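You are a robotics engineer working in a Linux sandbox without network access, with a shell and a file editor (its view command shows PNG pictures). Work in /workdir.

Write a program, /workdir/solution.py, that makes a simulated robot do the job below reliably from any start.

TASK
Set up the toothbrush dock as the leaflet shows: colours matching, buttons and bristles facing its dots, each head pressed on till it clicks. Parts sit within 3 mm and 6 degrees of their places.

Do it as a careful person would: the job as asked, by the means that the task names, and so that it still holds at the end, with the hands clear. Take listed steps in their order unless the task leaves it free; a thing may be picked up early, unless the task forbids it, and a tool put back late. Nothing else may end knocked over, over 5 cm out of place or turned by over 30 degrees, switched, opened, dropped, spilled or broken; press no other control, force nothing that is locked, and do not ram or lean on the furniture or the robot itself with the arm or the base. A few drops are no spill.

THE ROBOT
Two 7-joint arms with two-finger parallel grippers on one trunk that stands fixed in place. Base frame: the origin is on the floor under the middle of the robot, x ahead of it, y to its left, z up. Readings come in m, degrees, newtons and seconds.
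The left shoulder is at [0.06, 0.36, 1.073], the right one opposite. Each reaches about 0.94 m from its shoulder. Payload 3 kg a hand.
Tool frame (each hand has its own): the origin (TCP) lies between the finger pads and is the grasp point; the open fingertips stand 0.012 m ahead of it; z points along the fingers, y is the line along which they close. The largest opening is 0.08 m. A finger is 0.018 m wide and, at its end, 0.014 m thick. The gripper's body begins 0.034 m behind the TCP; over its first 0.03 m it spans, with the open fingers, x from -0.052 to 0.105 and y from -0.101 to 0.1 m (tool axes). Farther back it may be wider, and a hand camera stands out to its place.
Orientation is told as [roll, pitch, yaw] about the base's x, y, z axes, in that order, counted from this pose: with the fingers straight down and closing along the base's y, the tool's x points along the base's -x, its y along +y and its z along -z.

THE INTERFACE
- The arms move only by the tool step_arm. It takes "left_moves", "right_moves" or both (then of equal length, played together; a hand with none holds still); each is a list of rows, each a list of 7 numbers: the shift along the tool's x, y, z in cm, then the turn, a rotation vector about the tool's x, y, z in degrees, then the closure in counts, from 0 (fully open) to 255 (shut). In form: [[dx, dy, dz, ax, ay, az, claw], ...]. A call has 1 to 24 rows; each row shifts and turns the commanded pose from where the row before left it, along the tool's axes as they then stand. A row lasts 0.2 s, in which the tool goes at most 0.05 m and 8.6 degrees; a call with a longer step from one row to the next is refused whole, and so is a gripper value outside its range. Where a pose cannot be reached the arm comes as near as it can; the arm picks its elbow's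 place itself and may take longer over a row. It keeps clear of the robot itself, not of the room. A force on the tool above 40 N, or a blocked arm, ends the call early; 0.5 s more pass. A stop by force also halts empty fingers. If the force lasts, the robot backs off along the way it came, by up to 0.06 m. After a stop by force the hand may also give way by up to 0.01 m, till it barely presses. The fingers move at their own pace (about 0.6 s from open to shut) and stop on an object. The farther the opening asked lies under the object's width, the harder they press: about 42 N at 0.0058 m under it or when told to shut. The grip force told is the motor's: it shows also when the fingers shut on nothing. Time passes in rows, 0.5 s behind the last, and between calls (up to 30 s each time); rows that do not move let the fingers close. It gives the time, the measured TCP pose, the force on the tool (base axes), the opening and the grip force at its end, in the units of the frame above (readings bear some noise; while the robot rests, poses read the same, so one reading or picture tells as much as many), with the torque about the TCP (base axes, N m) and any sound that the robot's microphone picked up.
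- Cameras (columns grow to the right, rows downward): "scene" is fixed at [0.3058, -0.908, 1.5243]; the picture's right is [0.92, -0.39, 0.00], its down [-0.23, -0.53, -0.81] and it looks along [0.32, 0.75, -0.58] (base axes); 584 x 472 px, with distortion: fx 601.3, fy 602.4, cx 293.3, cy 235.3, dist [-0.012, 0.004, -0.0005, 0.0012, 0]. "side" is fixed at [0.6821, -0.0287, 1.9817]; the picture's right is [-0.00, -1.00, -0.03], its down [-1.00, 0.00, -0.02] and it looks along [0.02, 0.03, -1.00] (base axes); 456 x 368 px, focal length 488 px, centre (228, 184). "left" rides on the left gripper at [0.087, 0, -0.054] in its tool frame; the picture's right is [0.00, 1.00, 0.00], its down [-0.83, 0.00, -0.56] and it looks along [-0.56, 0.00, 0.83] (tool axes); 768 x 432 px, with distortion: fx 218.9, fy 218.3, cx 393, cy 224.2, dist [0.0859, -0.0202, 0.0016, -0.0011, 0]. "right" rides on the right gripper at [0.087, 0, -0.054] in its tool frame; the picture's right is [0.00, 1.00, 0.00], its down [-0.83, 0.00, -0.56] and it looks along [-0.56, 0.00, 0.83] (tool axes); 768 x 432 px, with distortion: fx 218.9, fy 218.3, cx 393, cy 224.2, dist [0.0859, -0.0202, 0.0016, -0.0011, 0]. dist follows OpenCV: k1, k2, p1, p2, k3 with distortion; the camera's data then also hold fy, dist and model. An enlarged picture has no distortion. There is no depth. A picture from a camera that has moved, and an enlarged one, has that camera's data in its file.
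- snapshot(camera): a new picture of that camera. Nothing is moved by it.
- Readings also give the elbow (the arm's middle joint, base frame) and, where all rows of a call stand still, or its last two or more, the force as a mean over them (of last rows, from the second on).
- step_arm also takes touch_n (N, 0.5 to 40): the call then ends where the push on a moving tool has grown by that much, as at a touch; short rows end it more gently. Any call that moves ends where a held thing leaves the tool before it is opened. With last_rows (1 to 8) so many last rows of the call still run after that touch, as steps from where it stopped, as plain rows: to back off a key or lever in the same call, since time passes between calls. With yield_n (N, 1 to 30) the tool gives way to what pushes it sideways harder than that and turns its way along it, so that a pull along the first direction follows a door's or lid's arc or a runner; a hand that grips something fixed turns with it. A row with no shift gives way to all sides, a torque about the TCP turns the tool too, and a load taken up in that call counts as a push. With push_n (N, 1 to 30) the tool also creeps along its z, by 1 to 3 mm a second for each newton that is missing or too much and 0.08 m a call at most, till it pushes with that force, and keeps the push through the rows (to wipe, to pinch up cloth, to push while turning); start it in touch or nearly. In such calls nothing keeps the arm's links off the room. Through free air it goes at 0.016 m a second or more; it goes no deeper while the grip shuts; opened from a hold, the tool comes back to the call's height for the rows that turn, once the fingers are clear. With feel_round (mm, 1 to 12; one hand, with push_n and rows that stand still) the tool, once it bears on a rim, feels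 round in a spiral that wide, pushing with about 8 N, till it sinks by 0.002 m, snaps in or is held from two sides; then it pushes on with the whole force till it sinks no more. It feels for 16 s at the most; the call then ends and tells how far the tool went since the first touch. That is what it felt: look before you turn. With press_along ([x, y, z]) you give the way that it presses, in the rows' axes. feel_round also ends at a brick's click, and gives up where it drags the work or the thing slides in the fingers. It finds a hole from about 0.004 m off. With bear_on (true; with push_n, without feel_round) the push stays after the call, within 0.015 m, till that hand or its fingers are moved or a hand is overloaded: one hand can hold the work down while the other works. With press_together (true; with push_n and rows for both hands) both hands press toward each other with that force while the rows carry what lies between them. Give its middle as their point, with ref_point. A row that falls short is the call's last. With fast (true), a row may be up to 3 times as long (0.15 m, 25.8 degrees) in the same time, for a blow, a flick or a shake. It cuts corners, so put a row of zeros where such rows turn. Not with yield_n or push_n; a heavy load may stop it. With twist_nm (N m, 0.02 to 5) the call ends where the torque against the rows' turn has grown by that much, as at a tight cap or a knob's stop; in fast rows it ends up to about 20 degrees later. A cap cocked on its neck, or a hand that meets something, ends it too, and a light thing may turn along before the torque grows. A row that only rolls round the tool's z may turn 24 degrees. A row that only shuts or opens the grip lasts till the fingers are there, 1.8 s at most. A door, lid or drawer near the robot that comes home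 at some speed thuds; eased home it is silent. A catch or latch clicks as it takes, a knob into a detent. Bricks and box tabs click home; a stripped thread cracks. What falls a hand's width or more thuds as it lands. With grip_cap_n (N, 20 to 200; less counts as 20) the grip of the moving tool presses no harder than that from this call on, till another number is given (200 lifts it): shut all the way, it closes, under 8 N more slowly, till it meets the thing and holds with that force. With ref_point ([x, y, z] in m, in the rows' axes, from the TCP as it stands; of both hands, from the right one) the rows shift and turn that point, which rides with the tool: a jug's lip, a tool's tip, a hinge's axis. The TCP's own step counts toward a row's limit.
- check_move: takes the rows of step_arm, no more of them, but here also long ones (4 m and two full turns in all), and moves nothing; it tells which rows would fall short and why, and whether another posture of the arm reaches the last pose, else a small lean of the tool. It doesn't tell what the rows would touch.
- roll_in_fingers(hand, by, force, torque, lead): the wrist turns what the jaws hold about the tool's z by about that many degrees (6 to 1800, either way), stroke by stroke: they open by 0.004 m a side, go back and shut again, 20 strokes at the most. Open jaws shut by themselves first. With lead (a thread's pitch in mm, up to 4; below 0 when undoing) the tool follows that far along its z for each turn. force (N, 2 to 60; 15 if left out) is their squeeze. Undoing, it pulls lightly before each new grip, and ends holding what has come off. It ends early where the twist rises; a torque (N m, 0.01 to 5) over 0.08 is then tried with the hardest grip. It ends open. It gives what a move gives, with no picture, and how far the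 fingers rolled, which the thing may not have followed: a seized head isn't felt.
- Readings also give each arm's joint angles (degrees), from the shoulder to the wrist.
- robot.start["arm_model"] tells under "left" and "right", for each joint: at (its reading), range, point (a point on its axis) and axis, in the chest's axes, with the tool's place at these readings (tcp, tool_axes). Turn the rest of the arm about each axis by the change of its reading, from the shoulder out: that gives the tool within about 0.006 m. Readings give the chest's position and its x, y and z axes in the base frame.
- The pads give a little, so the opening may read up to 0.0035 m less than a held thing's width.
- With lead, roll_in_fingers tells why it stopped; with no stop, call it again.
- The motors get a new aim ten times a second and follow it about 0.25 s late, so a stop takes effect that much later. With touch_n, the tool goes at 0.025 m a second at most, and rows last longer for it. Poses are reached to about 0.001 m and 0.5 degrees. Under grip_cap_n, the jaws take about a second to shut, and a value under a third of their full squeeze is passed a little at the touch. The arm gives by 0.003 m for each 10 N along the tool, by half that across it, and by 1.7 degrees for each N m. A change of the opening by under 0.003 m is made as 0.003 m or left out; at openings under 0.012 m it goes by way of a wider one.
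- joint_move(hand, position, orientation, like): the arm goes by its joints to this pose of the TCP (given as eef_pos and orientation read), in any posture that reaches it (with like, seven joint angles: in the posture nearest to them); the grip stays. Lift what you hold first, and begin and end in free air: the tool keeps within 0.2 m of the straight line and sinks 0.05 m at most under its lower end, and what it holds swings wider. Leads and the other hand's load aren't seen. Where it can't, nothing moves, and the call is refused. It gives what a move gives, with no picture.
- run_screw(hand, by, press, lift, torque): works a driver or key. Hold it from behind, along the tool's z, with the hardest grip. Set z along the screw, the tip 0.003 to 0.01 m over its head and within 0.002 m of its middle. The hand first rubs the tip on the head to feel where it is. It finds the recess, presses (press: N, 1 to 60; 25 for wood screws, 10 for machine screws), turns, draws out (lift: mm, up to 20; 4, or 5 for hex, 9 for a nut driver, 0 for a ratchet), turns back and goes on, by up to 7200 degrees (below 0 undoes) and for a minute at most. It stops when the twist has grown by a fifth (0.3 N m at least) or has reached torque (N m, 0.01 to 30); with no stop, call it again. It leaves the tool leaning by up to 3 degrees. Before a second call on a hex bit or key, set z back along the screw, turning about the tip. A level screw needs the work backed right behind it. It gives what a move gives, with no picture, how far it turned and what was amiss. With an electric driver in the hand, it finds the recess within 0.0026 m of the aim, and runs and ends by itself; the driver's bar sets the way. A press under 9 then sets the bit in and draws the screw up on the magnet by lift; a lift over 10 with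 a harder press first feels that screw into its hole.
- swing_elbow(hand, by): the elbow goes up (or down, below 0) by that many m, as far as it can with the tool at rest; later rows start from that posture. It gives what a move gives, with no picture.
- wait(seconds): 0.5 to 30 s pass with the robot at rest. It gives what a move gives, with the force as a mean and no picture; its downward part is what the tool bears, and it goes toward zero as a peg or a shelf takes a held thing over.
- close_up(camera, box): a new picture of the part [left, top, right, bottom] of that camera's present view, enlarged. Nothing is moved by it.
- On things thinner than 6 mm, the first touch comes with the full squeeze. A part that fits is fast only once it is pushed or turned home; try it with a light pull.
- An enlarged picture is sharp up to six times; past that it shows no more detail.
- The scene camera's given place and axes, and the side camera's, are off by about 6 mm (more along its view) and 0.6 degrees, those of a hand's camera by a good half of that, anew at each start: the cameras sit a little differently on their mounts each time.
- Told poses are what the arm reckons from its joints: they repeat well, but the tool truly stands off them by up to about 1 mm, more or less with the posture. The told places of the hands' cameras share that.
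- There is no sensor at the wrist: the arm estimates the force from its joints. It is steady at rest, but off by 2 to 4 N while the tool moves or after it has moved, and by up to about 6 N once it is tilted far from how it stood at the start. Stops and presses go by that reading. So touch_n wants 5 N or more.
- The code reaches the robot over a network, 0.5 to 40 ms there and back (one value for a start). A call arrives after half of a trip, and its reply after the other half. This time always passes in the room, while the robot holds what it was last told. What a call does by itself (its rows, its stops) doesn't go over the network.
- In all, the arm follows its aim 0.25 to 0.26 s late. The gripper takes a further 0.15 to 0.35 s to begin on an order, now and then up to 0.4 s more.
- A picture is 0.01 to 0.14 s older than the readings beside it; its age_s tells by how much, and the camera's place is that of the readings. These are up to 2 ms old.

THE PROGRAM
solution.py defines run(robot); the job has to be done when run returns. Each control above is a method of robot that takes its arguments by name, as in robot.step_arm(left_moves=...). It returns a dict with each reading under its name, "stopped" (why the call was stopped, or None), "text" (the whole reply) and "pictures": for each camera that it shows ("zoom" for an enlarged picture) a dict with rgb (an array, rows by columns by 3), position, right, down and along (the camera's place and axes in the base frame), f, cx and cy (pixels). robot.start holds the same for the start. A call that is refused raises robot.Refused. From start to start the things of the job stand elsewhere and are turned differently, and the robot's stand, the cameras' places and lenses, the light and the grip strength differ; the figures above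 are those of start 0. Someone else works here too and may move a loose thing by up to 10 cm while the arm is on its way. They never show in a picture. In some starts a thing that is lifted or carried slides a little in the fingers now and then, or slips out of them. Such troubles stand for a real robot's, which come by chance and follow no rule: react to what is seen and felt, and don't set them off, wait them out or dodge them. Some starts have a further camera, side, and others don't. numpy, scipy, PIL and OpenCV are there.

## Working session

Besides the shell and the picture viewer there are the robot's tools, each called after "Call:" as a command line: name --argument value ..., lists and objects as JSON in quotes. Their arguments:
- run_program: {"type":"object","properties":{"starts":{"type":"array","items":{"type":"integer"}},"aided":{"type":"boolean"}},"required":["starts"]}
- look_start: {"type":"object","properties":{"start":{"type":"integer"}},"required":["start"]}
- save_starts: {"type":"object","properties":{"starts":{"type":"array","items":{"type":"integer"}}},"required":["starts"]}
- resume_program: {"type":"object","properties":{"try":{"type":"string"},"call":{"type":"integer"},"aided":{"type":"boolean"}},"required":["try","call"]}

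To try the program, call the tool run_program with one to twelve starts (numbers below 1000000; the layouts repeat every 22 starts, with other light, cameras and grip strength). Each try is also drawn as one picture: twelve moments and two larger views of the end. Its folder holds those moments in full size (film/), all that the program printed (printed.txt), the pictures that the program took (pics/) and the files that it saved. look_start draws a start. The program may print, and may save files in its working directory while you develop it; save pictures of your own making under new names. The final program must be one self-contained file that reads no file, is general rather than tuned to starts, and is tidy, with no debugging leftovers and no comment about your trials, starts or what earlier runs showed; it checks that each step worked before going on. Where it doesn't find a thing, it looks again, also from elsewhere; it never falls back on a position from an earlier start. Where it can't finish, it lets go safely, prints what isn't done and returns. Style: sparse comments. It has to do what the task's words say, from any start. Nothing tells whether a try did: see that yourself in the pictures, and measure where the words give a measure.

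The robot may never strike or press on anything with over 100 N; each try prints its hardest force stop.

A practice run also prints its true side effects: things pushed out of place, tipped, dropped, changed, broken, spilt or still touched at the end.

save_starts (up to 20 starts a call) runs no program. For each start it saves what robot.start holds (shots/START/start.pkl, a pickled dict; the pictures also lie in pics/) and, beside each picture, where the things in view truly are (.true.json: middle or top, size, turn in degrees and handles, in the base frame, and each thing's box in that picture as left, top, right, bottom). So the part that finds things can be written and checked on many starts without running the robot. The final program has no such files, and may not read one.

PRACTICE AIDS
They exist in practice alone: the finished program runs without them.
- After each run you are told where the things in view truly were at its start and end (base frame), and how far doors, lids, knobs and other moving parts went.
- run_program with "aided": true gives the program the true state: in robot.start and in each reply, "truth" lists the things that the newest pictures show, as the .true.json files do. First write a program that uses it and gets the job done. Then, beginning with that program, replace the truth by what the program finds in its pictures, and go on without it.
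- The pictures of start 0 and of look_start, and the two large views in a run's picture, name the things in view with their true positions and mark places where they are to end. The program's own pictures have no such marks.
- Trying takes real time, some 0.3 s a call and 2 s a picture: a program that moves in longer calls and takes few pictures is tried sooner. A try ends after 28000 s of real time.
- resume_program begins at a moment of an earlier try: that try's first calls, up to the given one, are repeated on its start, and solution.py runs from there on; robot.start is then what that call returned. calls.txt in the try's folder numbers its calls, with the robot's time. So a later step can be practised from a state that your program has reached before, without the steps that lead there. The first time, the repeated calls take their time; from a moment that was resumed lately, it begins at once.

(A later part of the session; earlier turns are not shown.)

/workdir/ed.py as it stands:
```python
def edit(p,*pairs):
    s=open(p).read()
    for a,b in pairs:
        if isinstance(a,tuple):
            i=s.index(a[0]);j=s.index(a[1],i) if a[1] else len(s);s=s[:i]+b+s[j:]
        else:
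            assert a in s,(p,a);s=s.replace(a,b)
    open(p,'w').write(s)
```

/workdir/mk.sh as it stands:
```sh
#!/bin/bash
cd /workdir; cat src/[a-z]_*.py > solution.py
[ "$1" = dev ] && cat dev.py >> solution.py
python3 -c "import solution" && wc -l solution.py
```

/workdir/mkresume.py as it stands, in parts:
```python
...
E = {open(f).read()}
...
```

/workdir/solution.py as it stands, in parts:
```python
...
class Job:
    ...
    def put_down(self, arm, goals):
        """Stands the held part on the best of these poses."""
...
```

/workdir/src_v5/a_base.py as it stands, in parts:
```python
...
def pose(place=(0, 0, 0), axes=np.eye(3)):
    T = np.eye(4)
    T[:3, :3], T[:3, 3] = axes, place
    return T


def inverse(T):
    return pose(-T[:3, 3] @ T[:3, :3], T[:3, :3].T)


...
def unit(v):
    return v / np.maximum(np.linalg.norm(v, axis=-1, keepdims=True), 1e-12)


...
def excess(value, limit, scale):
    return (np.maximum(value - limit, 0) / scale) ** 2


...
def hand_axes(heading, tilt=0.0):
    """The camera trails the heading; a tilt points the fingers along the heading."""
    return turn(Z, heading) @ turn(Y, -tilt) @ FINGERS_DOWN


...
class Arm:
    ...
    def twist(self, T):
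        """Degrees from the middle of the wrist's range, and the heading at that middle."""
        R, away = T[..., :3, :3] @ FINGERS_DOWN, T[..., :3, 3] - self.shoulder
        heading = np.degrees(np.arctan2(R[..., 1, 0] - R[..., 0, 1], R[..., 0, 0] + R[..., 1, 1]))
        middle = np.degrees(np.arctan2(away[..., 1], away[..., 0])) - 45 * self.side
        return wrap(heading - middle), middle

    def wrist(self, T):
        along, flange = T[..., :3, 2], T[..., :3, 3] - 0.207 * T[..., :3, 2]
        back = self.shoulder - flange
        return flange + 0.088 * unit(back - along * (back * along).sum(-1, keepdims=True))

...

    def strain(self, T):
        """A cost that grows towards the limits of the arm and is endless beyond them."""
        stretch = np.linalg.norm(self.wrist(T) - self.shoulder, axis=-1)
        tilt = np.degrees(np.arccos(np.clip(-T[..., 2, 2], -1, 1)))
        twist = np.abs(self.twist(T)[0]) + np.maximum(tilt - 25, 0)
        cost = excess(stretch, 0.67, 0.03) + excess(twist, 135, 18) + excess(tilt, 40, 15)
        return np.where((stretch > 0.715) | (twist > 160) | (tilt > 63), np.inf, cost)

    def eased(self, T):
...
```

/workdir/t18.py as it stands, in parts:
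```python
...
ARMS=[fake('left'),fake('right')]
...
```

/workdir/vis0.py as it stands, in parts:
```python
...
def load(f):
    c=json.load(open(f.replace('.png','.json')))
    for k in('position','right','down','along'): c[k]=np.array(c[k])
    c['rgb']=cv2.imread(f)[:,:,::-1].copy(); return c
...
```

```bash
cd /workdir && python3 - <<'E'
from ed import edit
edit('src/a_base.py',
('''    def strain(self, T):
''','''    def bend(self, T):
        """Degrees by which the wrist bends back from the forearm."""
        along, away = T[..., :3, 2], self.wrist(T) - self.shoulder
        stretch = np.linalg.norm(away, axis=-1)
        forearm = np.arccos(np.minimum((stretch + 0.0476 / stretch) / 0.786, 1)) - np.arcsin(away[..., 2] / stretch)
        return 12 + np.degrees(forearm - np.arctan2(-along[..., 2], (along * unit(away * (1, 1, 0))).sum(-1)))

    def strain(self, T):
'''),
('''        twist = np.abs(self.twist(T)[0]) + np.maximum(tilt - 25, 0)
        cost = excess(stretch, 0.67, 0.03) + excess(twist, 135, 18) + excess(tilt, 40, 15)
        return np.where((stretch > 0.715) | (twist > 160) | (tilt > 63), np.inf, cost)
''','''        twist, bend = np.abs(self.twist(T)[0]) + np.maximum(tilt - 25, 0), self.bend(T)
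        cost = excess(stretch, 0.67, 0.03) + excess(twist, 135, 18) + excess(tilt, 40, 15) + excess(bend, 18, 10)
        return np.where((stretch > 0.715) | (twist > 160) | (tilt > 63) | (bend > 31), np.inf, cost)
'''))
E
python3 - <<'E'
import sys;sys.argv=['']
from t18 import *
a=ARMS[0]
print(a.bend(pose((.5292,.2006,1.0744),hand_axes(0))),a.bend(pose((.611,.32,.82),hand_axes(177,-38))),a.bend(pose((.611,.32,.78),hand_axes(177,-38))))
E
python3 mkresume.py 032_start2216 0 1; cat >> solution.py <<'E'
def _work(self):
    sc = self.scene; sc.colours, sc.table, sc.front = E['colours'], E['table'], E['front']
    sc.trays = list(np.array(E['trays'])); a = self.arms[1]; a.mount = np.array(E['mounts'][1])
    goal = pose((.6636, -.001, sc.table + .03)); a.load, a.opening = sc.dock, 0
    a.held = inverse(pose((0, -.024, -.001), hand_axes(180))); sc.dock.pose = a.pose @ a.held
    self.put_down(a, [goal])
E
```

```text
-60.69881905777032 31.793500693490714 35.99269870528961
1729 solution.py
```

Call:
resume_program --try "032_start2216" --call 58

```text
start 2216: the program ran to its end; ended at 153 s after 14 calls; force stops 0; side effects: none; picture: runs/041_start2216/film.png
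truly, at the start (base frame, m): toothbrush dock middle [0.784, -0.007, 0.755], turned -18.0 degrees; blue toothbrush handle middle [0.775, 0.324, 0.82], turned -76.0 degrees; blue marker ring middle [0.668, -0.321, 0.75], turned 55.0 degrees; pink toothbrush handle middle [0.671, 0.232, 0.82], turned -141.0 degrees; pink marker ring middle [0.751, -0.31, 0.75], turned -43.0 degrees; green toothbrush handle middle [0.754, 0.216, 0.82], turned -91.0 degrees; green marker ring middle [0.704, -0.219, 0.75], turned -87.0 degrees; orange toothbrush handle middle [0.692, 0.34, 0.82], turned -51.0 degrees; orange marker ring middle [0.776, -0.256, 0.75], turned 91.0 degrees; sand timer middle [0.848, 0.253, 0.791], turned -101.0 degrees; brush head middle [0.822, -0.211, 0.792], turned -107.0 degrees; brush head middle [0.825, -0.26, 0.792], turned -72.0 degrees; brush head middle [0.828, -0.309, 0.792], turned -52.0 degrees; brush head middle [0.83, -0.355, 0.792], turned -97.0 degrees; handle tray middle [0.765, 0.27, 0.753], turned -101.0 degrees; brush head tray middle [0.768, -0.287, 0.753], turned -87.0 degrees
truly, at the end (base frame, m): toothbrush dock middle [0.671, -0.001, 0.755], turned 90.0 degrees; blue toothbrush handle middle [0.775, 0.324, 0.82], turned -76.0 degrees; blue marker ring middle [0.668, -0.321, 0.75], turned 55.0 degrees; pink toothbrush handle middle [0.671, 0.232, 0.82], turned -141.0 degrees; pink marker ring middle [0.751, -0.31, 0.75], turned -43.0 degrees; green toothbrush handle middle [0.754, 0.216, 0.82], turned -91.0 degrees; green marker ring middle [0.704, -0.219, 0.75], turned -87.0 degrees; orange toothbrush handle middle [0.692, 0.34, 0.82], turned -51.0 degrees; orange marker ring middle [0.776, -0.256, 0.75], turned 91.0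 degrees; sand timer middle [0.848, 0.253, 0.791], turned -101.0 degrees; brush head middle [0.822, -0.211, 0.792], turned -107.0 degrees; brush head middle [0.825, -0.26, 0.792], turned -72.0 degrees; brush head middle [0.828, -0.309, 0.792], turned -52.0 degrees; brush head middle [0.83, -0.355, 0.792], turned -97.0 degrees
Not done: handle at hole 1, handle at hole 2, handle at hole 3, handle at hole 4, ring at hole 4, ring at hole 3, ring at hole 2, ring at hole 1, head at hole 4, head at hole 3, head at hole 2, head at hole 1, timer at hole 5.
calls 14 pics 3 real 26 cpu 1 elbows None None
```

Call:
save_starts --starts '[400,401,402,403,404,405,406,407,408,409,410,411,412,413,414,415,416,417,418,419]'

```text
shots/400: start.pkl, pics/000_scene.true.json, pics/000_right.true.json, pics/000_left.true.json, pics/000_side.true.json
shots/401: start.pkl, pics/000_scene.true.json, pics/000_right.true.json, pics/000_left.true.json, pics/000_side.true.json
shots/402: start.pkl, pics/000_scene.true.json, pics/000_right.true.json, pics/000_left.true.json, pics/000_side.true.json
shots/403: start.pkl, pics/000_scene.true.json, pics/000_right.true.json, pics/000_left.true.json, pics/000_side.true.json
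shots/404: start.pkl, pics/000_scene.true.json, pics/000_right.true.json, pics/000_left.true.json, pics/000_side.true.json
shots/405: start.pkl, pics/000_scene.true.json, pics/000_right.true.json, pics/000_left.true.json, pics/000_side.true.json
shots/406: start.pkl, pics/000_scene.true.json, pics/000_right.true.json, pics/000_left.true.json, pics/000_side.true.json
shots/407: start.pkl, pics/000_scene.true.json, pics/000_right.true.json, pics/000_left.true.json, pics/000_side.true.json
shots/408: start.pkl, pics/000_scene.true.json, pics/000_right.true.json, pics/000_left.true.json, pics/000_side.true.json
shots/409: start.pkl, pics/000_scene.true.json, pics/000_right.true.json, pics/000_left.true.json, pics/000_side.true.json
shots/410: start.pkl, pics/000_scene.true.json, pics/000_right.true.json, pics/000_left.true.json, pics/000_side.true.json
shots/411: start.pkl, pics/000_scene.true.json, pics/000_right.true.json, pics/000_left.true.json, pics/000_side.true.json
shots/412: start.pkl, pics/000_scene.true.json, pics/000_right.true.json, pics/000_left.true.json, pics/000_side.true.json
shots/413: start.pkl, pics/000_scene.true.json, pics/000_right.true.json, pics/000_left.true.json, pics/000_side.true.json
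shots/414: start.pkl, pics/000_scene.true.json, pics/000_right.true.json, pics/000_left.true.json, pics/000_side.true.json
shots/415: start.pkl, pics/000_scene.true.json, pics/000_right.true.json, pics/000_left.true.json, pics/000_side.true.json
shots/416: start.pkl, pics/000_scene.true.json, pics/000_right.true.json, pics/000_left.true.json, pics/000_side.true.json
shots/417: start.pkl, pics/000_scene.true.json, pics/000_right.true.json, pics/000_left.true.json, pics/000_side.true.json
shots/418: start.pkl, pics/000_scene.true.json, pics/000_right.true.json, pics/000_left.true.json, pics/000_side.true.json
shots/419: start.pkl, pics/000_scene.true.json, pics/000_right.true.json, pics/000_left.true.json, pics/000_side.true.json
```

Call:
save_starts --starts '[420,421,422,423,424,425,426,427,428,429,430,431,432,433,434,435,436,437,438,439]'

```text
shots/420: start.pkl, pics/000_scene.true.json, pics/000_right.true.json, pics/000_left.true.json, pics/000_side.true.json
shots/421: start.pkl, pics/000_scene.true.json, pics/000_right.true.json, pics/000_left.true.json, pics/000_side.true.json
shots/422: start.pkl, pics/000_scene.true.json, pics/000_right.true.json, pics/000_left.true.json, pics/000_side.true.json
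shots/423: start.pkl, pics/000_scene.true.json, pics/000_right.true.json, pics/000_left.true.json, pics/000_side.true.json
shots/424: start.pkl, pics/000_scene.true.json, pics/000_right.true.json, pics/000_left.true.json, pics/000_side.true.json
shots/425: start.pkl, pics/000_scene.true.json, pics/000_right.true.json, pics/000_left.true.json, pics/000_side.true.json
shots/426: start.pkl, pics/000_scene.true.json, pics/000_right.true.json, pics/000_left.true.json, pics/000_side.true.json
shots/427: start.pkl, pics/000_scene.true.json, pics/000_right.true.json, pics/000_left.true.json, pics/000_side.true.json
shots/428: start.pkl, pics/000_scene.true.json, pics/000_right.true.json, pics/000_left.true.json, pics/000_side.true.json
shots/429: start.pkl, pics/000_scene.true.json, pics/000_right.true.json, pics/000_left.true.json, pics/000_side.true.json
shots/430: start.pkl, pics/000_scene.true.json, pics/000_right.true.json, pics/000_left.true.json, pics/000_side.true.json
shots/431: start.pkl, pics/000_scene.true.json, pics/000_right.true.json, pics/000_left.true.json, pics/000_side.true.json
shots/432: start.pkl, pics/000_scene.true.json, pics/000_right.true.json, pics/000_left.true.json, pics/000_side.true.json
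shots/433: start.pkl, pics/000_scene.true.json, pics/000_right.true.json, pics/000_left.true.json, pics/000_side.true.json
shots/434: start.pkl, pics/000_scene.true.json, pics/000_right.true.json, pics/000_left.true.json, pics/000_side.true.json
shots/435: start.pkl, pics/000_scene.true.json, pics/000_right.true.json, pics/000_left.true.json, pics/000_side.true.json
shots/436: start.pkl, pics/000_scene.true.json, pics/000_right.true.json, pics/000_left.true.json, pics/000_side.true.json
shots/437: start.pkl, pics/000_scene.true.json, pics/000_right.true.json, pics/000_left.true.json, pics/000_side.true.json
shots/438: start.pkl, pics/000_scene.true.json, pics/000_right.true.json, pics/000_left.true.json, pics/000_side.true.json
shots/439: start.pkl, pics/000_scene.true.json, pics/000_right.true.json, pics/000_left.true.json, pics/000_side.true.json
```

Call:
save_starts --starts '[440,441,442,443,444,445,446,447,448,449,450,451,452,453,454,455,456,457,458,459]'

```text
shots/440: start.pkl, pics/000_scene.true.json, pics/000_right.true.json, pics/000_left.true.json, pics/000_side.true.json
shots/441: start.pkl, pics/000_scene.true.json, pics/000_right.true.json, pics/000_left.true.json, pics/000_side.true.json
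shots/442: start.pkl, pics/000_scene.true.json, pics/000_right.true.json, pics/000_left.true.json, pics/000_side.true.json
shots/443: start.pkl, pics/000_scene.true.json, pics/000_right.true.json, pics/000_left.true.json, pics/000_side.true.json
shots/444: start.pkl, pics/000_scene.true.json, pics/000_right.true.json, pics/000_left.true.json, pics/000_side.true.json
shots/445: start.pkl, pics/000_scene.true.json, pics/000_right.true.json, pics/000_left.true.json, pics/000_side.true.json
shots/446: start.pkl, pics/000_scene.true.json, pics/000_right.true.json, pics/000_left.true.json, pics/000_side.true.json
shots/447: start.pkl, pics/000_scene.true.json, pics/000_right.true.json, pics/000_left.true.json, pics/000_side.true.json
shots/448: start.pkl, pics/000_scene.true.json, pics/000_right.true.json, pics/000_left.true.json, pics/000_side.true.json
shots/449: start.pkl, pics/000_scene.true.json, pics/000_right.true.json, pics/000_left.true.json, pics/000_side.true.json
shots/450: start.pkl, pics/000_scene.true.json, pics/000_right.true.json, pics/000_left.true.json, pics/000_side.true.json
shots/451: start.pkl, pics/000_scene.true.json, pics/000_right.true.json, pics/000_left.true.json, pics/000_side.true.json
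shots/452: start.pkl, pics/000_scene.true.json, pics/000_right.true.json, pics/000_left.true.json, pics/000_side.true.json
shots/453: start.pkl, pics/000_scene.true.json, pics/000_right.true.json, pics/000_left.true.json, pics/000_side.true.json
shots/454: start.pkl, pics/000_scene.true.json, pics/000_right.true.json, pics/000_left.true.json, pics/000_side.true.json
shots/455: start.pkl, pics/000_scene.true.json, pics/000_right.true.json, pics/000_left.true.json, pics/000_side.true.json
shots/456: start.pkl, pics/000_scene.true.json, pics/000_right.true.json, pics/000_left.true.json, pics/000_side.true.json
shots/457: start.pkl, pics/000_scene.true.json, pics/000_right.true.json, pics/000_left.true.json, pics/000_side.true.json
shots/458: start.pkl, pics/000_scene.true.json, pics/000_right.true.json, pics/000_left.true.json, pics/000_side.true.json
shots/459: start.pkl, pics/000_scene.true.json, pics/000_right.true.json, pics/000_left.true.json, pics/000_side.true.json
```

```bash
cd /workdir; python3 - <<'E'
import pickle,glob,numpy as np
rows=[]
for n in range(400,460):
    s=pickle.load(open(f'shots/{n}/start.pkl','rb'))
    rows.append((s['left_eef_pos'][0],n,n%22,s['left_eef_pos'],s['right_eef_pos'],max(np.abs(s['left_orientation']+s['right_orientation'])),int(s['pictures']['left']['rgb'].mean()),int(s['pictures']['right']['rgb'].mean())))
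for r in sorted(rows):
    if r[3][1]>.4: print(*r[1:])
A=np.array([r[3]+r[4]+[r[5],r[6],r[7]] for r in rows]);print(A.min(0),A.max(0))
print([(r[1],r[4]) for r in rows if r[4][1]<-.72])
print(sorted((r[6],r[1]) for r in rows)[:3],sorted((r[7],r[1]) for r in rows)[:3],sorted((r[6],r[1]) for r in rows)[-3:],sorted((r[7],r[1]) for r in rows)[-3:])
E
```

```text
436 18 [0.3822, 0.6295, 1.0921] [0.5845, -0.2258, 1.0153] 0.1 125 144
404 8 [0.4729, 0.7097, 1.0143] [0.6312, -0.2419, 1.0189] 0.1 134 138
405 9 [0.5067, 0.665, 1.0173] [0.4484, -0.3288, 0.9949] 0.1 136 122
401 5 [0.5071, 0.8361, 1.0171] [0.3851, -0.626, 1.0182] 0.1 123 118
450 10 [0.5121, 0.8313, 1.0088] [0.5326, -0.1636, 1.0536] 0.1 132 117
413 17 [0.5195, 0.6461, 1.1086] [0.3068, -0.7004, 0.9945] 0.2 138 113
457 17 [0.5198, 0.6453, 1.0385] [0.3057, -0.7002, 1.0039] 0.1 141 144
437 19 [0.5232, 0.8206, 1.0539] [0.6335, -0.2509, 1.0183] 0.1 108 112
452 12 [0.5272, 0.8162, 1.013] [0.4644, -0.7194, 0.9948] 0.0 128 107
418 0 [0.529, 0.8147, 0.9979] [0.598, -0.2162, 1.0926] 0.1 117 109
440 0 [0.5292, 0.8144, 0.9999] [0.5275, -0.1563, 1.0952] 0.1 133 153
456 16 [0.5432, 0.799, 1.0339] [0.6044, -0.298, 1.0305] 0.1 130 135
448 8 [0.5577, 0.7832, 0.9915] [0.5213, -0.2872, 1.0467] 0.1 148 131
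[ 3.822e-01  6.230e-02  9.902e-01  3.057e-01 -7.288e-01  9.898e-01
  0.000e+00  9.800e+01  1.070e+02] [ 6.8150e-01  8.3610e-01  1.1086e+00  6.4000e-01 -1.5630e-01  1.0980e+00
  4.0000e-01  1.8400e+02  1.5700e+02]
[(442, [0.456, -0.7288, 0.9972])]
[(98, 406), (101, 416), (107, 426)] [(107, 426), (107, 452), (109, 418)] [(154, 442), (166, 424), (184, 447)] [(156, 421), (156, 458), (157, 449)]
```

```bash
cd /workdir && ./mk.sh dev && awk 'length>120' src/*.py
```

```text
1729 solution.py
```

Call:
run_program --starts '[436,2205,405,413,401,418,442,406,447,416,426,424]'

```text
start 436: the program ran to its end; ended at 660 s after 369 calls; force stops 0; side effects: none; picture: runs/045_start436/film.png
truly, at the start (base frame, m): toothbrush dock middle [0.682, -0.063, 0.755], turned -173.0 degrees; blue toothbrush handle middle [0.745, 0.35, 0.82], turned -61.0 degrees; blue marker ring middle [0.727, -0.319, 0.75], turned -125.0 degrees; pink toothbrush handle middle [0.668, 0.235, 0.82], turned -126.0 degrees; pink marker ring middle [0.662, -0.364, 0.75], turned 138.0 degrees; green toothbrush handle middle [0.753, 0.24, 0.82], turned -76.0 degrees; green marker ring middle [0.664, -0.269, 0.75], turned -92.0 degrees; orange toothbrush handle middle [0.661, 0.345, 0.82], turned -36.0 degrees; orange marker ring middle [0.609, -0.34, 0.75], turned 77.0 degrees; sand timer middle [0.834, 0.301, 0.791], turned -86.0 degrees; brush head middle [0.783, -0.272, 0.792], turned -112.0 degrees; brush head middle [0.781, -0.321, 0.792], turned -77.0 degrees; brush head middle [0.78, -0.369, 0.792], turned -57.0 degrees; brush head middle [0.778, -0.416, 0.792], turned -102.0 degrees; brush head tray middle [0.722, -0.343, 0.753], turned -92.0 degrees
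truly, at the end (base frame, m): toothbrush dock middle [0.629, -0.04, 0.755], turned 90.0 degrees; blue toothbrush handle middle [0.623, -0.136, 0.822], turned 90.0 degrees; blue marker ring middle [0.624, -0.136, 0.87], turned -131.0 degrees; pink toothbrush handle middle [0.623, -0.088, 0.822], turned 89.0 degrees; pink marker ring middle [0.622, -0.088, 0.87], turned 169.0 degrees; green toothbrush handle middle [0.622, -0.04, 0.822], turned 90.0 degrees; green marker ring middle [0.622, -0.04, 0.87], turned -97.0 degrees; orange toothbrush handle middle [0.622, 0.008, 0.822], turned 91.0 degrees; orange marker ring middle [0.622, 0.009, 0.87], turned 112.0 degrees; sand timer middle [0.623, 0.057, 0.793], turned -117.0 degrees; brush head middle [0.624, 0.008, 0.917], turned 90.0 degrees; brush head middle [0.624, -0.04, 0.918], turned 91.0 degrees; brush head middle [0.625, -0.088, 0.918], turned 91.0 degrees; brush head middle [0.625, -0.136, 0.918], turned 91.0 degrees; brush head tray middle [0.722, -0.343, 0.753], turned -92.0 degrees
The dock is set up.
calls 369 pics 71 real 1412 cpu 107 elbows (0.392, 7) (-0.388, 34)

start 2205: the program ran to its end; ended at 669 s after 376 calls; force stops 0; side effects: none; picture: runs/045_start2205/film.png
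truly, at the start (base frame, m): toothbrush dock middle [0.782, 0.06, 0.755], turned -162.0 degrees; blue toothbrush handle middle [0.773, 0.385, 0.82], turned -71.0 degrees; blue marker ring middle [0.649, -0.315, 0.75], turned 9.0 degrees; pink toothbrush handle middle [0.677, 0.284, 0.82], turned -136.0 degrees; pink marker ring middle [0.64, -0.253, 0.75], turned -168.0 degrees; green toothbrush handle middle [0.762, 0.276, 0.82], turned -86.0 degrees; green marker ring middle [0.671, -0.165, 0.75], turned -90.0 degrees; orange toothbrush handle middle [0.688, 0.394, 0.82], turned -46.0 degrees; orange marker ring middle [0.739, -0.274, 0.75], turned 27.0 degrees; sand timer middle [0.852, 0.322, 0.791], turned -96.0 degrees; brush head middle [0.79, -0.164, 0.792], turned -110.0 degrees; brush head middle [0.79, -0.214, 0.792], turned -75.0 degrees; brush head middle [0.79, -0.262, 0.792], turned -55.0 degrees; brush head middle [0.789, -0.309, 0.792], turned -100.0 degrees
truly, at the end (base frame, m): toothbrush dock middle [0.67, 0.05, 0.755], turned 90.0 degrees; blue toothbrush handle middle [0.664, -0.046, 0.822], turned 90.0 degrees; blue marker ring middle [0.664, -0.046, 0.87], turned 29.0 degrees; pink toothbrush handle middle [0.664, 0.003, 0.822], turned 88.0 degrees; pink marker ring middle [0.663, 0.003, 0.87], turned -158.0 degrees; green toothbrush handle middle [0.664, 0.051, 0.822], turned 89.0 degrees; green marker ring middle [0.665, 0.051, 0.87], turned -90.0 degrees; orange toothbrush handle middle [0.664, 0.098, 0.822], turned 90.0 degrees; orange marker ring middle [0.665, 0.098, 0.87], turned 68.0 degrees; sand timer middle [0.664, 0.146, 0.793], turned -126.0 degrees; brush head middle [0.666, 0.099, 0.917], turned 90.0 degrees; brush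 head middle [0.666, 0.05, 0.918], turned 89.0 degrees; brush head middle [0.665, 0.003, 0.917], turned 90.0 degrees; brush head middle [0.666, -0.045, 0.917], turned 90.0 degrees
The dock is set up.
calls 376 pics 70 real 1333 cpu 56 elbows (0.399, 11) (-0.402, 42)

start 405: the program ran to its end; ended at 659 s after 379 calls; force stops 0; side effects: none; picture: runs/045_start405/film.png
truly, at the start (base frame, m): toothbrush dock middle [0.733, -0.098, 0.755], turned 12.0 degrees; blue toothbrush handle middle [0.75, 0.214, 0.82], turned -86.0 degrees; blue marker ring middle [0.616, -0.464, 0.75], turned 120.0 degrees; pink toothbrush handle middle [0.631, 0.142, 0.82], turned -151.0 degrees; pink marker ring middle [0.678, -0.475, 0.75], turned -47.0 degrees; green toothbrush handle middle [0.71, 0.111, 0.82], turned -101.0 degrees; green marker ring middle [0.601, -0.308, 0.75], turned -90.0 degrees; orange toothbrush handle middle [0.67, 0.245, 0.82], turned -61.0 degrees; orange marker ring middle [0.642, -0.386, 0.75], turned -43.0 degrees; sand timer middle [0.809, 0.132, 0.791], turned -111.0 degrees; brush head middle [0.72, -0.308, 0.792], turned -110.0 degrees; brush head middle [0.719, -0.357, 0.792], turned -75.0 degrees; brush head middle [0.719, -0.406, 0.792], turned -55.0 degrees; brush head middle [0.719, -0.453, 0.792], turned -100.0 degrees; brush head tray middle [0.661, -0.381, 0.753], turned -90.0 degrees; clothes airer middle [0.5, 0.9, 0.649], turned -90.0 degrees
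truly, at the end (base frame, m): toothbrush dock middle [0.61, -0.09, 0.755], turned 90.0 degrees; blue toothbrush handle middle [0.604, -0.185, 0.822], turned 90.0 degrees; blue marker ring middle [0.603, -0.186, 0.87], turned 140.0 degrees; pink toothbrush handle middle [0.603, -0.138, 0.822], turned 90.0 degrees; pink marker ring middle [0.604, -0.137, 0.87], turned -17.0 degrees; green toothbrush handle middle [0.603, -0.089, 0.822], turned 89.0 degrees; green marker ring middle [0.603, -0.089, 0.87], turned -73.0 degrees; orange toothbrush handle middle [0.604, -0.042, 0.822], turned 91.0 degrees; orange marker ring middle [0.604, -0.042, 0.87], turned 0.0 degrees; sand timer middle [0.603, 0.006, 0.793], turned -131.0 degrees; brush head middle [0.606, -0.042, 0.918], turned 90.0 degrees; brush head middle [0.605, -0.089, 0.917], turned 90.0 degrees; brush head middle [0.605, -0.138, 0.919], turned 90.0 degrees; brush head middle [0.606, -0.185, 0.918], turned 90.0 degrees; brush head tray middle [0.661, -0.381, 0.753], turned -90.0 degrees
The dock is set up.
calls 379 pics 70 real 1305 cpu 54 elbows (0.378, 7) (-0.407, 36)

start 413: the program ran to its end; ended at 699 s after 378 calls; force stops 0; side effects: none; picture: runs/045_start413/film.png
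truly, at the start (base frame, m): toothbrush dock middle [0.68, -0.132, 0.755], turned 108.0 degrees; blue toothbrush handle middle [0.786, 0.197, 0.82], turned -62.0 degrees; blue marker ring middle [0.717, -0.41, 0.75], turned 31.0 degrees; pink toothbrush handle middle [0.708, 0.082, 0.82], turned -127.0 degrees; pink marker ring middle [0.736, -0.49, 0.75], turned 141.0 degrees; green toothbrush handle middle [0.793, 0.087, 0.82], turned -77.0 degrees; green marker ring middle [0.68, -0.373, 0.75], turned -88.0 degrees; orange toothbrush handle middle [0.701, 0.191, 0.82], turned -37.0 degrees; orange marker ring middle [0.651, -0.538, 0.75], turned 35.0 degrees; sand timer middle [0.874, 0.147, 0.791], turned -87.0 degrees; brush head middle [0.798, -0.367, 0.792], turned -108.0 degrees; brush head middle [0.8, -0.417, 0.792], turned -73.0 degrees; brush head middle [0.802, -0.465, 0.792], turned -53.0 degrees; brush head middle [0.804, -0.512, 0.792], turned -98.0 degrees
truly, at the end (base frame, m): toothbrush dock middle [0.688, -0.116, 0.755], turned 44.0 degrees; blue toothbrush handle middle [0.615, -0.179, 0.822], turned 43.0 degrees; blue marker ring middle [0.615, -0.179, 0.87], turned 56.0 degrees; pink toothbrush handle middle [0.65, -0.145, 0.822], turned 44.0 degrees; pink marker ring middle [0.65, -0.146, 0.87], turned 172.0 degrees; green toothbrush handle middle [0.684, -0.112, 0.822], turned 44.0 degrees; green marker ring middle [0.684, -0.112, 0.87], turned -42.0 degrees; orange toothbrush handle middle [0.719, -0.078, 0.822], turned 45.0 degrees; orange marker ring middle [0.719, -0.079, 0.87], turned 107.0 degrees; sand timer middle [0.753, -0.045, 0.793], turned -163.0 degrees; brush head middle [0.72, -0.08, 0.917], turned 44.0 degrees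; brush head middle [0.686, -0.113, 0.917], turned 45.0 degrees; brush head middle [0.651, -0.147, 0.917], turned 44.0 degrees; brush head middle [0.617, -0.181, 0.917], turned 44.0 degrees; brush head tray middle [0.743, -0.442, 0.753], turned -88.0 degrees
The dock is set up.
calls 378 pics 71 real 1465 cpu 172 elbows (0.379, 10) (-0.39, 73)

start 401: the program ran to its end; ended at 689 s after 387 calls; force stops 0; side effects: none; picture: runs/045_start401/film.png
truly, at the start (base frame, m): toothbrush dock middle [0.782, 0.06, 0.755], turned -162.0 degrees; blue toothbrush handle middle [0.773, 0.385, 0.82], turned -71.0 degrees; blue marker ring middle [0.649, -0.315, 0.75], turned 9.0 degrees; pink toothbrush handle middle [0.677, 0.284, 0.82], turned -136.0 degrees; pink marker ring middle [0.64, -0.253, 0.75], turned -168.0 degrees; green toothbrush handle middle [0.762, 0.276, 0.82], turned -86.0 degrees; green marker ring middle [0.671, -0.165, 0.75], turned -90.0 degrees; orange toothbrush handle middle [0.688, 0.394, 0.82], turned -46.0 degrees; orange marker ring middle [0.739, -0.274, 0.75], turned 27.0 degrees; sand timer middle [0.852, 0.322, 0.791], turned -96.0 degrees; brush head middle [0.79, -0.164, 0.792], turned -110.0 degrees; brush head middle [0.79, -0.214, 0.792], turned -75.0 degrees; brush head middle [0.79, -0.262, 0.792], turned -55.0 degrees; brush head middle [0.789, -0.309, 0.792], turned -100.0 degrees; clothes airer middle [0.55, 1.05, 0.649], turned -90.0 degrees
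truly, at the end (base frame, m): toothbrush dock middle [0.67, 0.039, 0.755], turned 90.0 degrees; blue toothbrush handle middle [0.663, -0.058, 0.822], turned 90.0 degrees; blue marker ring middle [0.662, -0.057, 0.87], turned 29.0 degrees; pink toothbrush handle middle [0.663, -0.009, 0.822], turned 90.0 degrees; pink marker ring middle [0.663, -0.01, 0.87], turned -155.0 degrees; green toothbrush handle middle [0.663, 0.038, 0.822], turned 88.0 degrees; green marker ring middle [0.663, 0.039, 0.87], turned -71.0 degrees; orange toothbrush handle middle [0.663, 0.087, 0.822], turned 90.0 degrees; orange marker ring middle [0.663, 0.088, 0.87], turned 66.0 degrees; sand timer middle [0.664, 0.134, 0.793], turned -125.0 degrees; brush head middle [0.665, 0.087, 0.917], turned 92.0 degrees; brush head middle [0.665, 0.038, 0.917], turned 90.0 degrees; brush head middle [0.665, -0.009, 0.919], turned 90.0 degrees; brush head middle [0.665, -0.057, 0.917], turned 90.0 degrees
The dock is set up.
calls 387 pics 73 real 1378 cpu 58 elbows (0.388, 8) (-0.402, 39)

start 418: the program ran to its end; ended at 654 s after 371 calls; force stops 0; side effects: none; picture: runs/045_start418/film.png
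truly, at the start (base frame, m): toothbrush dock middle [0.784, 0.01, 0.755], turned -137.0 degrees; blue toothbrush handle middle [0.793, 0.382, 0.82], turned -77.0 degrees; blue marker ring middle [0.724, -0.294, 0.75], turned 139.0 degrees; pink toothbrush handle middle [0.688, 0.292, 0.82], turned -142.0 degrees; pink marker ring middle [0.747, -0.434, 0.744], turned 116.0 degrees; green toothbrush handle middle [0.771, 0.275, 0.82], turned -92.0 degrees; green marker ring middle [0.705, -0.218, 0.75], turned -90.0 degrees; orange toothbrush handle middle [0.71, 0.399, 0.82], turned -52.0 degrees; orange marker ring middle [0.65, -0.355, 0.75], turned -144.0 degrees; sand timer middle [0.865, 0.312, 0.791], turned -102.0 degrees; brush head middle [0.823, -0.218, 0.792], turned -110.0 degrees; brush head middle [0.823, -0.267, 0.792], turned -75.0 degrees; brush head middle [0.823, -0.315, 0.792], turned -55.0 degrees; brush head middle [0.823, -0.362, 0.792], turned -100.0 degrees; brush head tray middle [0.765, -0.29, 0.753], turned -90.0 degrees; clothes airer middle [0.55, 1.0, 0.649], turned -90.0 degrees
truly, at the end (base frame, m): toothbrush dock middle [0.68, 0.021, 0.755], turned 90.0 degrees; blue toothbrush handle middle [0.675, -0.075, 0.822], turned 90.0 degrees; blue marker ring middle [0.675, -0.075, 0.87], turned -170.0 degrees; pink toothbrush handle middle [0.674, -0.027, 0.822], turned 89.0 degrees; pink marker ring middle [0.674, -0.028, 0.87], turned 145.0 degrees; green toothbrush handle middle [0.675, 0.021, 0.822], turned 89.0 degrees; green marker ring middle [0.674, 0.022, 0.87], turned -110.0 degrees; orange toothbrush handle middle [0.674, 0.069, 0.822], turned 90.0 degrees; orange marker ring middle [0.674, 0.07, 0.87], turned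 -101.0 degrees; sand timer middle [0.674, 0.116, 0.793], turned -131.0 degrees; brush head middle [0.676, 0.069, 0.917], turned 90.0 degrees; brush head middle [0.676, 0.021, 0.917], turned 91.0 degrees; brush head middle [0.676, -0.027, 0.917], turned 90.0 degrees; brush head middle [0.677, -0.075, 0.917], turned 90.0 degrees
The dock is set up.
calls 371 pics 70 real 1305 cpu 50 elbows (0.386, 6) (-0.407, 35)

start 442: the program ran to its end; ended at 638 s after 368 calls; force stops 0; side effects: none; picture: runs/045_start442/film.png
truly, at the start (base frame, m): toothbrush dock middle [0.756, -0.027, 0.755], turned -53.0 degrees; blue toothbrush handle middle [0.773, 0.374, 0.82], turned -82.0 degrees; blue marker ring middle [0.772, -0.29, 0.75], turned 131.0 degrees; pink toothbrush handle middle [0.659, 0.294, 0.82], turned -147.0 degrees; pink marker ring middle [0.749, -0.43, 0.744], turned -136.0 degrees; green toothbrush handle middle [0.74, 0.269, 0.82], turned -97.0 degrees; green marker ring middle [0.705, -0.218, 0.75], turned -90.0 degrees; orange toothbrush handle middle [0.691, 0.399, 0.82], turned -57.0 degrees; orange marker ring middle [0.645, -0.337, 0.75], turned -81.0 degrees; sand timer middle [0.837, 0.296, 0.791], turned -107.0 degrees; brush head middle [0.823, -0.218, 0.792], turned -110.0 degrees; brush head middle [0.823, -0.267, 0.792], turned -75.0 degrees; brush head middle [0.823, -0.315, 0.792], turned -55.0 degrees; brush head middle [0.823, -0.362, 0.792], turned -100.0 degrees; handle tray middle [0.756, 0.321, 0.753], turned -107.0 degrees
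truly, at the end (base frame, m): toothbrush dock middle [0.681, 0.019, 0.755], turned 90.0 degrees; blue toothbrush handle middle [0.673, -0.077, 0.822], turned 90.0 degrees; blue marker ring middle [0.673, -0.077, 0.87], turned 101.0 degrees; pink toothbrush handle middle [0.674, -0.029, 0.822], turned 90.0 degrees; pink marker ring middle [0.674, -0.029, 0.87], turned -108.0 degrees; green toothbrush handle middle [0.674, 0.02, 0.822], turned 90.0 degrees; green marker ring middle [0.674, 0.02, 0.87], turned -73.0 degrees; orange toothbrush handle middle [0.675, 0.068, 0.822], turned 89.0 degrees; orange marker ring middle [0.675, 0.068, 0.87], turned -52.0 degrees; sand timer middle [0.676, 0.115, 0.793], turned -138.0 degrees; brush head middle [0.677, 0.068, 0.917], turned 90.0 degrees; brush head middle [0.676, 0.02, 0.918], turned 90.0 degrees; brush head middle [0.676, -0.029, 0.917], turned 90.0 degrees; brush head middle [0.676, -0.077, 0.918], turned 91.0 degrees
The dock is set up.
calls 368 pics 70 real 1267 cpu 54 elbows (0.355, 5) (-0.402, 35)

start 406: the program ran to its end; ended at 624 s after 368 calls; force stops 0; side effects: none; picture: runs/045_start406/film.png
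truly, at the start (base frame, m): toothbrush dock middle [0.707, 0.033, 0.755], turned 153.0 degrees; blue toothbrush handle middle [0.746, 0.386, 0.82], turned -72.0 degrees; blue marker ring middle [0.595, -0.206, 0.75], turned -112.0 degrees; pink toothbrush handle middle [0.648, 0.288, 0.82], turned -137.0 degrees; pink marker ring middle [0.714, -0.31, 0.75], turned 16.0 degrees; green toothbrush handle middle [0.732, 0.277, 0.82], turned -87.0 degrees; green marker ring middle [0.655, -0.168, 0.75], turned -90.0 degrees; orange toothbrush handle middle [0.662, 0.397, 0.82], turned -47.0 degrees; orange marker ring middle [0.606, -0.247, 0.75], turned 17.0 degrees; sand timer middle [0.823, 0.32, 0.791], turned -97.0 degrees; brush head middle [0.773, -0.168, 0.792], turned -110.0 degrees; brush head middle [0.773, -0.217, 0.792], turned -75.0 degrees; brush head middle [0.773, -0.265, 0.792], turned -55.0 degrees; brush head middle [0.773, -0.312, 0.792], turned -100.0 degrees; handle tray middle [0.739, 0.331, 0.753], turned -97.0 degrees; brush head tray middle [0.715, -0.24, 0.753], turned -90.0 degrees
truly, at the end (base frame, m): toothbrush dock middle [0.63, 0.061, 0.755], turned 90.0 degrees; blue toothbrush handle middle [0.624, -0.035, 0.822], turned 90.0 degrees; blue marker ring middle [0.624, -0.035, 0.87], turned -71.0 degrees; pink toothbrush handle middle [0.624, 0.013, 0.822], turned 91.0 degrees; pink marker ring middle [0.624, 0.013, 0.87], turned 66.0 degrees; green toothbrush handle middle [0.623, 0.061, 0.822], turned 89.0 degrees; green marker ring middle [0.624, 0.061, 0.87], turned -70.0 degrees; orange toothbrush handle middle [0.623, 0.109, 0.822], turned 91.0 degrees; orange marker ring middle [0.623, 0.109, 0.87], turned 70.0 degrees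; sand timer middle [0.624, 0.157, 0.793], turned -127.0 degrees; brush head middle [0.625, 0.109, 0.917], turned 91.0 degrees; brush head middle [0.625, 0.061, 0.917], turned 91.0 degrees; brush head middle [0.626, 0.013, 0.918], turned 90.0 degrees; brush head middle [0.626, -0.035, 0.917], turned 91.0 degrees; handle tray middle [0.739, 0.331, 0.753], turned -97.0 degrees
The dock is set up.
calls 368 pics 70 real 1274 cpu 56 elbows (0.365, 64) (-0.439, 31)

start 447: the program ran to its end; ended at 700 s after 392 calls; force stops 0; side effects: none; picture: runs/045_start447/film.png
truly, at the start (base frame, m): toothbrush dock middle [0.676, 0.007, 0.755], turned -27.0 degrees; blue toothbrush handle middle [0.744, 0.298, 0.82], turned -67.0 degrees; blue marker ring middle [0.724, -0.471, 0.744], turned 86.0 degrees; pink toothbrush handle middle [0.656, 0.191, 0.82], turned -132.0 degrees; pink marker ring middle [0.713, -0.358, 0.75], turned 12.0 degrees; green toothbrush handle middle [0.741, 0.188, 0.82], turned -82.0 degrees; green marker ring middle [0.655, -0.268, 0.75], turned -90.0 degrees; orange toothbrush handle middle [0.659, 0.301, 0.82], turned -42.0 degrees; orange marker ring middle [0.621, -0.322, 0.75], turned 178.0 degrees; sand timer middle [0.828, 0.24, 0.791], turned -92.0 degrees; brush head middle [0.773, -0.268, 0.792], turned -110.0 degrees; brush head middle [0.773, -0.317, 0.792], turned -75.0 degrees; brush head middle [0.773, -0.365, 0.792], turned -55.0 degrees; brush head middle [0.773, -0.412, 0.792], turned -100.0 degrees; brush head tray middle [0.715, -0.34, 0.753], turned -90.0 degrees; handle tray middle [0.743, 0.243, 0.753], turned -92.0 degrees
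truly, at the end (base frame, m): toothbrush dock middle [0.631, -0.039, 0.755], turned 90.0 degrees; blue toothbrush handle middle [0.625, -0.135, 0.822], turned 90.0 degrees; blue marker ring middle [0.625, -0.135, 0.87], turned 117.0 degrees; pink toothbrush handle middle [0.625, -0.087, 0.822], turned 89.0 degrees; pink marker ring middle [0.625, -0.088, 0.87], turned 42.0 degrees; green toothbrush handle middle [0.625, -0.039, 0.822], turned 89.0 degrees; green marker ring middle [0.624, -0.039, 0.87], turned -62.0 degrees; orange toothbrush handle middle [0.625, 0.009, 0.822], turned 89.0 degrees; orange marker ring middle [0.625, 0.008, 0.87], turned -161.0 degrees; sand timer middle [0.624, 0.056, 0.793], turned -121.0 degrees; brush head middle [0.627, 0.009, 0.917], turned 90.0 degrees; brush head middle [0.627, -0.039, 0.918], turned 90.0 degrees; brush head middle [0.626, -0.087, 0.918], turned 89.0 degrees; brush head middle [0.627, -0.135, 0.917], turned 90.0 degrees; brush head tray middle [0.715, -0.34, 0.753], turned -90.0 degrees
Trouble: the dock is not where it was.
The dock is set up.
calls 392 pics 78 real 1386 cpu 76 elbows (0.358, 4) (-0.411, 31)

start 416: the program ran to its end; ended at 708 s after 390 calls; force stops 0; side effects: none; picture: runs/045_start416/film.png
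truly, at the start (base frame, m): toothbrush dock middle [0.682, 0.064, 0.755], turned -137.0 degrees; blue toothbrush handle middle [0.727, 0.423, 0.82], turned -70.0 degrees; blue marker ring middle [0.654, -0.239, 0.75], turned 57.0 degrees; pink toothbrush handle middle [0.634, 0.32, 0.82], turned -135.0 degrees; pink marker ring middle [0.691, -0.285, 0.75], turned 0.0 degrees; green toothbrush handle middle [0.718, 0.313, 0.82], turned -85.0 degrees; green marker ring middle [0.646, -0.169, 0.75], turned -94.0 degrees; orange toothbrush handle middle [0.642, 0.43, 0.82], turned -45.0 degrees; orange marker ring middle [0.594, -0.251, 0.75], turned 3.0 degrees; sand timer middle [0.807, 0.362, 0.791], turned -95.0 degrees; brush head middle [0.764, -0.176, 0.792], turned -114.0 degrees; brush head middle [0.761, -0.225, 0.792], turned -79.0 degrees; brush head middle [0.758, -0.273, 0.792], turned -59.0 degrees; brush head middle [0.755, -0.32, 0.792], turned -104.0 degrees; handle tray middle [0.723, 0.368, 0.753], turned -95.0 degrees
truly, at the end (base frame, m): toothbrush dock middle [0.65, 0.059, 0.755], turned 90.0 degrees; blue toothbrush handle middle [0.645, -0.037, 0.822], turned 90.0 degrees; blue marker ring middle [0.645, -0.036, 0.87], turned 64.0 degrees; pink toothbrush handle middle [0.644, 0.011, 0.822], turned 90.0 degrees; pink marker ring middle [0.644, 0.011, 0.87], turned 29.0 degrees; green toothbrush handle middle [0.644, 0.059, 0.822], turned 89.0 degrees; green marker ring middle [0.644, 0.059, 0.87], turned -73.0 degrees; orange toothbrush handle middle [0.644, 0.108, 0.822], turned 90.0 degrees; orange marker ring middle [0.644, 0.107, 0.87], turned 34.0 degrees; sand timer middle [0.644, 0.156, 0.793], turned -124.0 degrees; brush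 head middle [0.646, 0.108, 0.919], turned 89.0 degrees; brush head middle [0.646, 0.059, 0.919], turned 90.0 degrees; brush head middle [0.646, 0.011, 0.917], turned 90.0 degrees; brush head middle [0.647, -0.037, 0.918], turned 90.0 degrees; handle tray middle [0.723, 0.368, 0.753], turned -95.0 degrees; brush head tray middle [0.701, -0.245, 0.753], turned -94.0 degrees
Trouble: the dock is not where it was.
The dock is set up.
calls 390 pics 77 real 1384 cpu 77 elbows (0.391, 374) (-0.384, 35)

start 426: the program ran to its end; ended at 660 s after 387 calls; force stops 0; side effects: none; picture: runs/045_start426/film.png
truly, at the start (base frame, m): toothbrush dock middle [0.7, -0.049, 0.755], turned 126.0 degrees; blue toothbrush handle middle [0.727, 0.349, 0.82], turned -67.0 degrees; blue marker ring middle [0.707, -0.476, 0.744], turned 72.0 degrees; pink toothbrush handle middle [0.638, 0.242, 0.82], turned -132.0 degrees; pink marker ring middle [0.596, -0.309, 0.75], turned -58.0 degrees; green toothbrush handle middle [0.723, 0.239, 0.82], turned -82.0 degrees; green marker ring middle [0.655, -0.268, 0.75], turned -90.0 degrees; orange toothbrush handle middle [0.642, 0.352, 0.82], turned -42.0 degrees; orange marker ring middle [0.721, -0.429, 0.75], turned -131.0 degrees; sand timer middle [0.81, 0.291, 0.791], turned -92.0 degrees; brush head middle [0.773, -0.268, 0.792], turned -110.0 degrees; brush head middle [0.773, -0.317, 0.792], turned -75.0 degrees; brush head middle [0.773, -0.365, 0.792], turned -55.0 degrees; brush head middle [0.773, -0.412, 0.792], turned -100.0 degrees; handle tray middle [0.725, 0.294, 0.753], turned -92.0 degrees; brush head tray middle [0.715, -0.34, 0.753], turned -90.0 degrees
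truly, at the end (base frame, m): toothbrush dock middle [0.641, -0.009, 0.755], turned 90.0 degrees; blue toothbrush handle middle [0.635, -0.105, 0.822], turned 90.0 degrees; blue marker ring middle [0.635, -0.105, 0.87], turned 104.0 degrees; pink toothbrush handle middle [0.634, -0.058, 0.822], turned 89.0 degrees; pink marker ring middle [0.634, -0.058, 0.87], turned -30.0 degrees; green toothbrush handle middle [0.634, -0.01, 0.822], turned 90.0 degrees; green marker ring middle [0.633, -0.01, 0.87], turned -70.0 degrees; orange toothbrush handle middle [0.634, 0.038, 0.822], turned 90.0 degrees; orange marker ring middle [0.635, 0.038, 0.87], turned -89.0 degrees; sand timer middle [0.633, 0.087, 0.793], turned -122.0 degrees; brush head middle [0.636, -0.01, 0.917], turned 90.0 degrees; brush head middle [0.636, -0.058, 0.919], turned 91.0 degrees; brush head middle [0.637, -0.105, 0.917], turned 90.0 degrees; brush head middle [0.636, 0.038, 0.918], turned 91.0 degrees; brush head tray middle [0.715, -0.34, 0.753], turned -90.0 degrees; handle tray middle [0.725, 0.294, 0.753], turned -92.0 degrees
The dock is set up.
calls 387 pics 74 real 1325 cpu 64 elbows (0.355, 6) (-0.387, 34)

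start 424: the program ran to its end; ended at 629 s after 370 calls; force stops 0; side effects: none; picture: runs/045_start424/film.png
truly, at the start (base frame, m): toothbrush dock middle [0.737, 0.02, 0.755], turned -33.0 degrees; blue toothbrush handle middle [0.752, 0.377, 0.82], turned -79.0 degrees; blue marker ring middle [0.628, -0.323, 0.75], turned -13.0 degrees; pink toothbrush handle middle [0.643, 0.291, 0.82], turned -144.0 degrees; pink marker ring middle [0.653, -0.425, 0.744], turned -148.0 degrees; green toothbrush handle middle [0.726, 0.271, 0.82], turned -94.0 degrees; green marker ring middle [0.655, -0.218, 0.75], turned -90.0 degrees; orange toothbrush handle middle [0.669, 0.398, 0.82], turned -54.0 degrees; orange marker ring middle [0.692, -0.332, 0.75], turned -117.0 degrees; sand timer middle [0.821, 0.304, 0.791], turned -104.0 degrees; brush head middle [0.773, -0.217, 0.792], turned -110.0 degrees; brush head middle [0.773, -0.266, 0.792], turned -75.0 degrees; brush head middle [0.774, -0.315, 0.792], turned -55.0 degrees; brush head middle [0.773, -0.362, 0.792], turned -100.0 degrees; handle tray middle [0.739, 0.324, 0.753], turned -104.0 degrees; brush head tray middle [0.715, -0.29, 0.753], turned -90.0 degrees
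truly, at the end (base frame, m): toothbrush dock middle [0.65, 0.011, 0.755], turned 90.0 degrees; blue toothbrush handle middle [0.644, -0.086, 0.822], turned 91.0 degrees; blue marker ring middle [0.644, -0.086, 0.87], turned 5.0 degrees; pink toothbrush handle middle [0.644, -0.038, 0.822], turned 89.0 degrees; pink marker ring middle [0.644, -0.038, 0.87], turned -108.0 degrees; green toothbrush handle middle [0.645, 0.011, 0.822], turned 89.0 degrees; green marker ring middle [0.645, 0.011, 0.87], turned -67.0 degrees; orange toothbrush handle middle [0.645, 0.059, 0.822], turned 89.0 degrees; orange marker ring middle [0.645, 0.059, 0.87], turned -87.0 degrees; sand timer middle [0.644, 0.107, 0.793], turned -134.0 degrees; brush head middle [0.646, 0.059, 0.917], turned 90.0 degrees; brush head middle [0.646, 0.011, 0.917], turned 90.0 degrees; brush head middle [0.645, -0.038, 0.917], turned 90.0 degrees; brush head middle [0.646, -0.086, 0.917], turned 91.0 degrees; brush head tray middle [0.715, -0.29, 0.753], turned -90.0 degrees; handle tray middle [0.739, 0.324, 0.753], turned -104.0 degrees
The dock is set up.
calls 370 pics 71 real 1322 cpu 51 elbows (0.359, 4) (-0.39, 31)
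```

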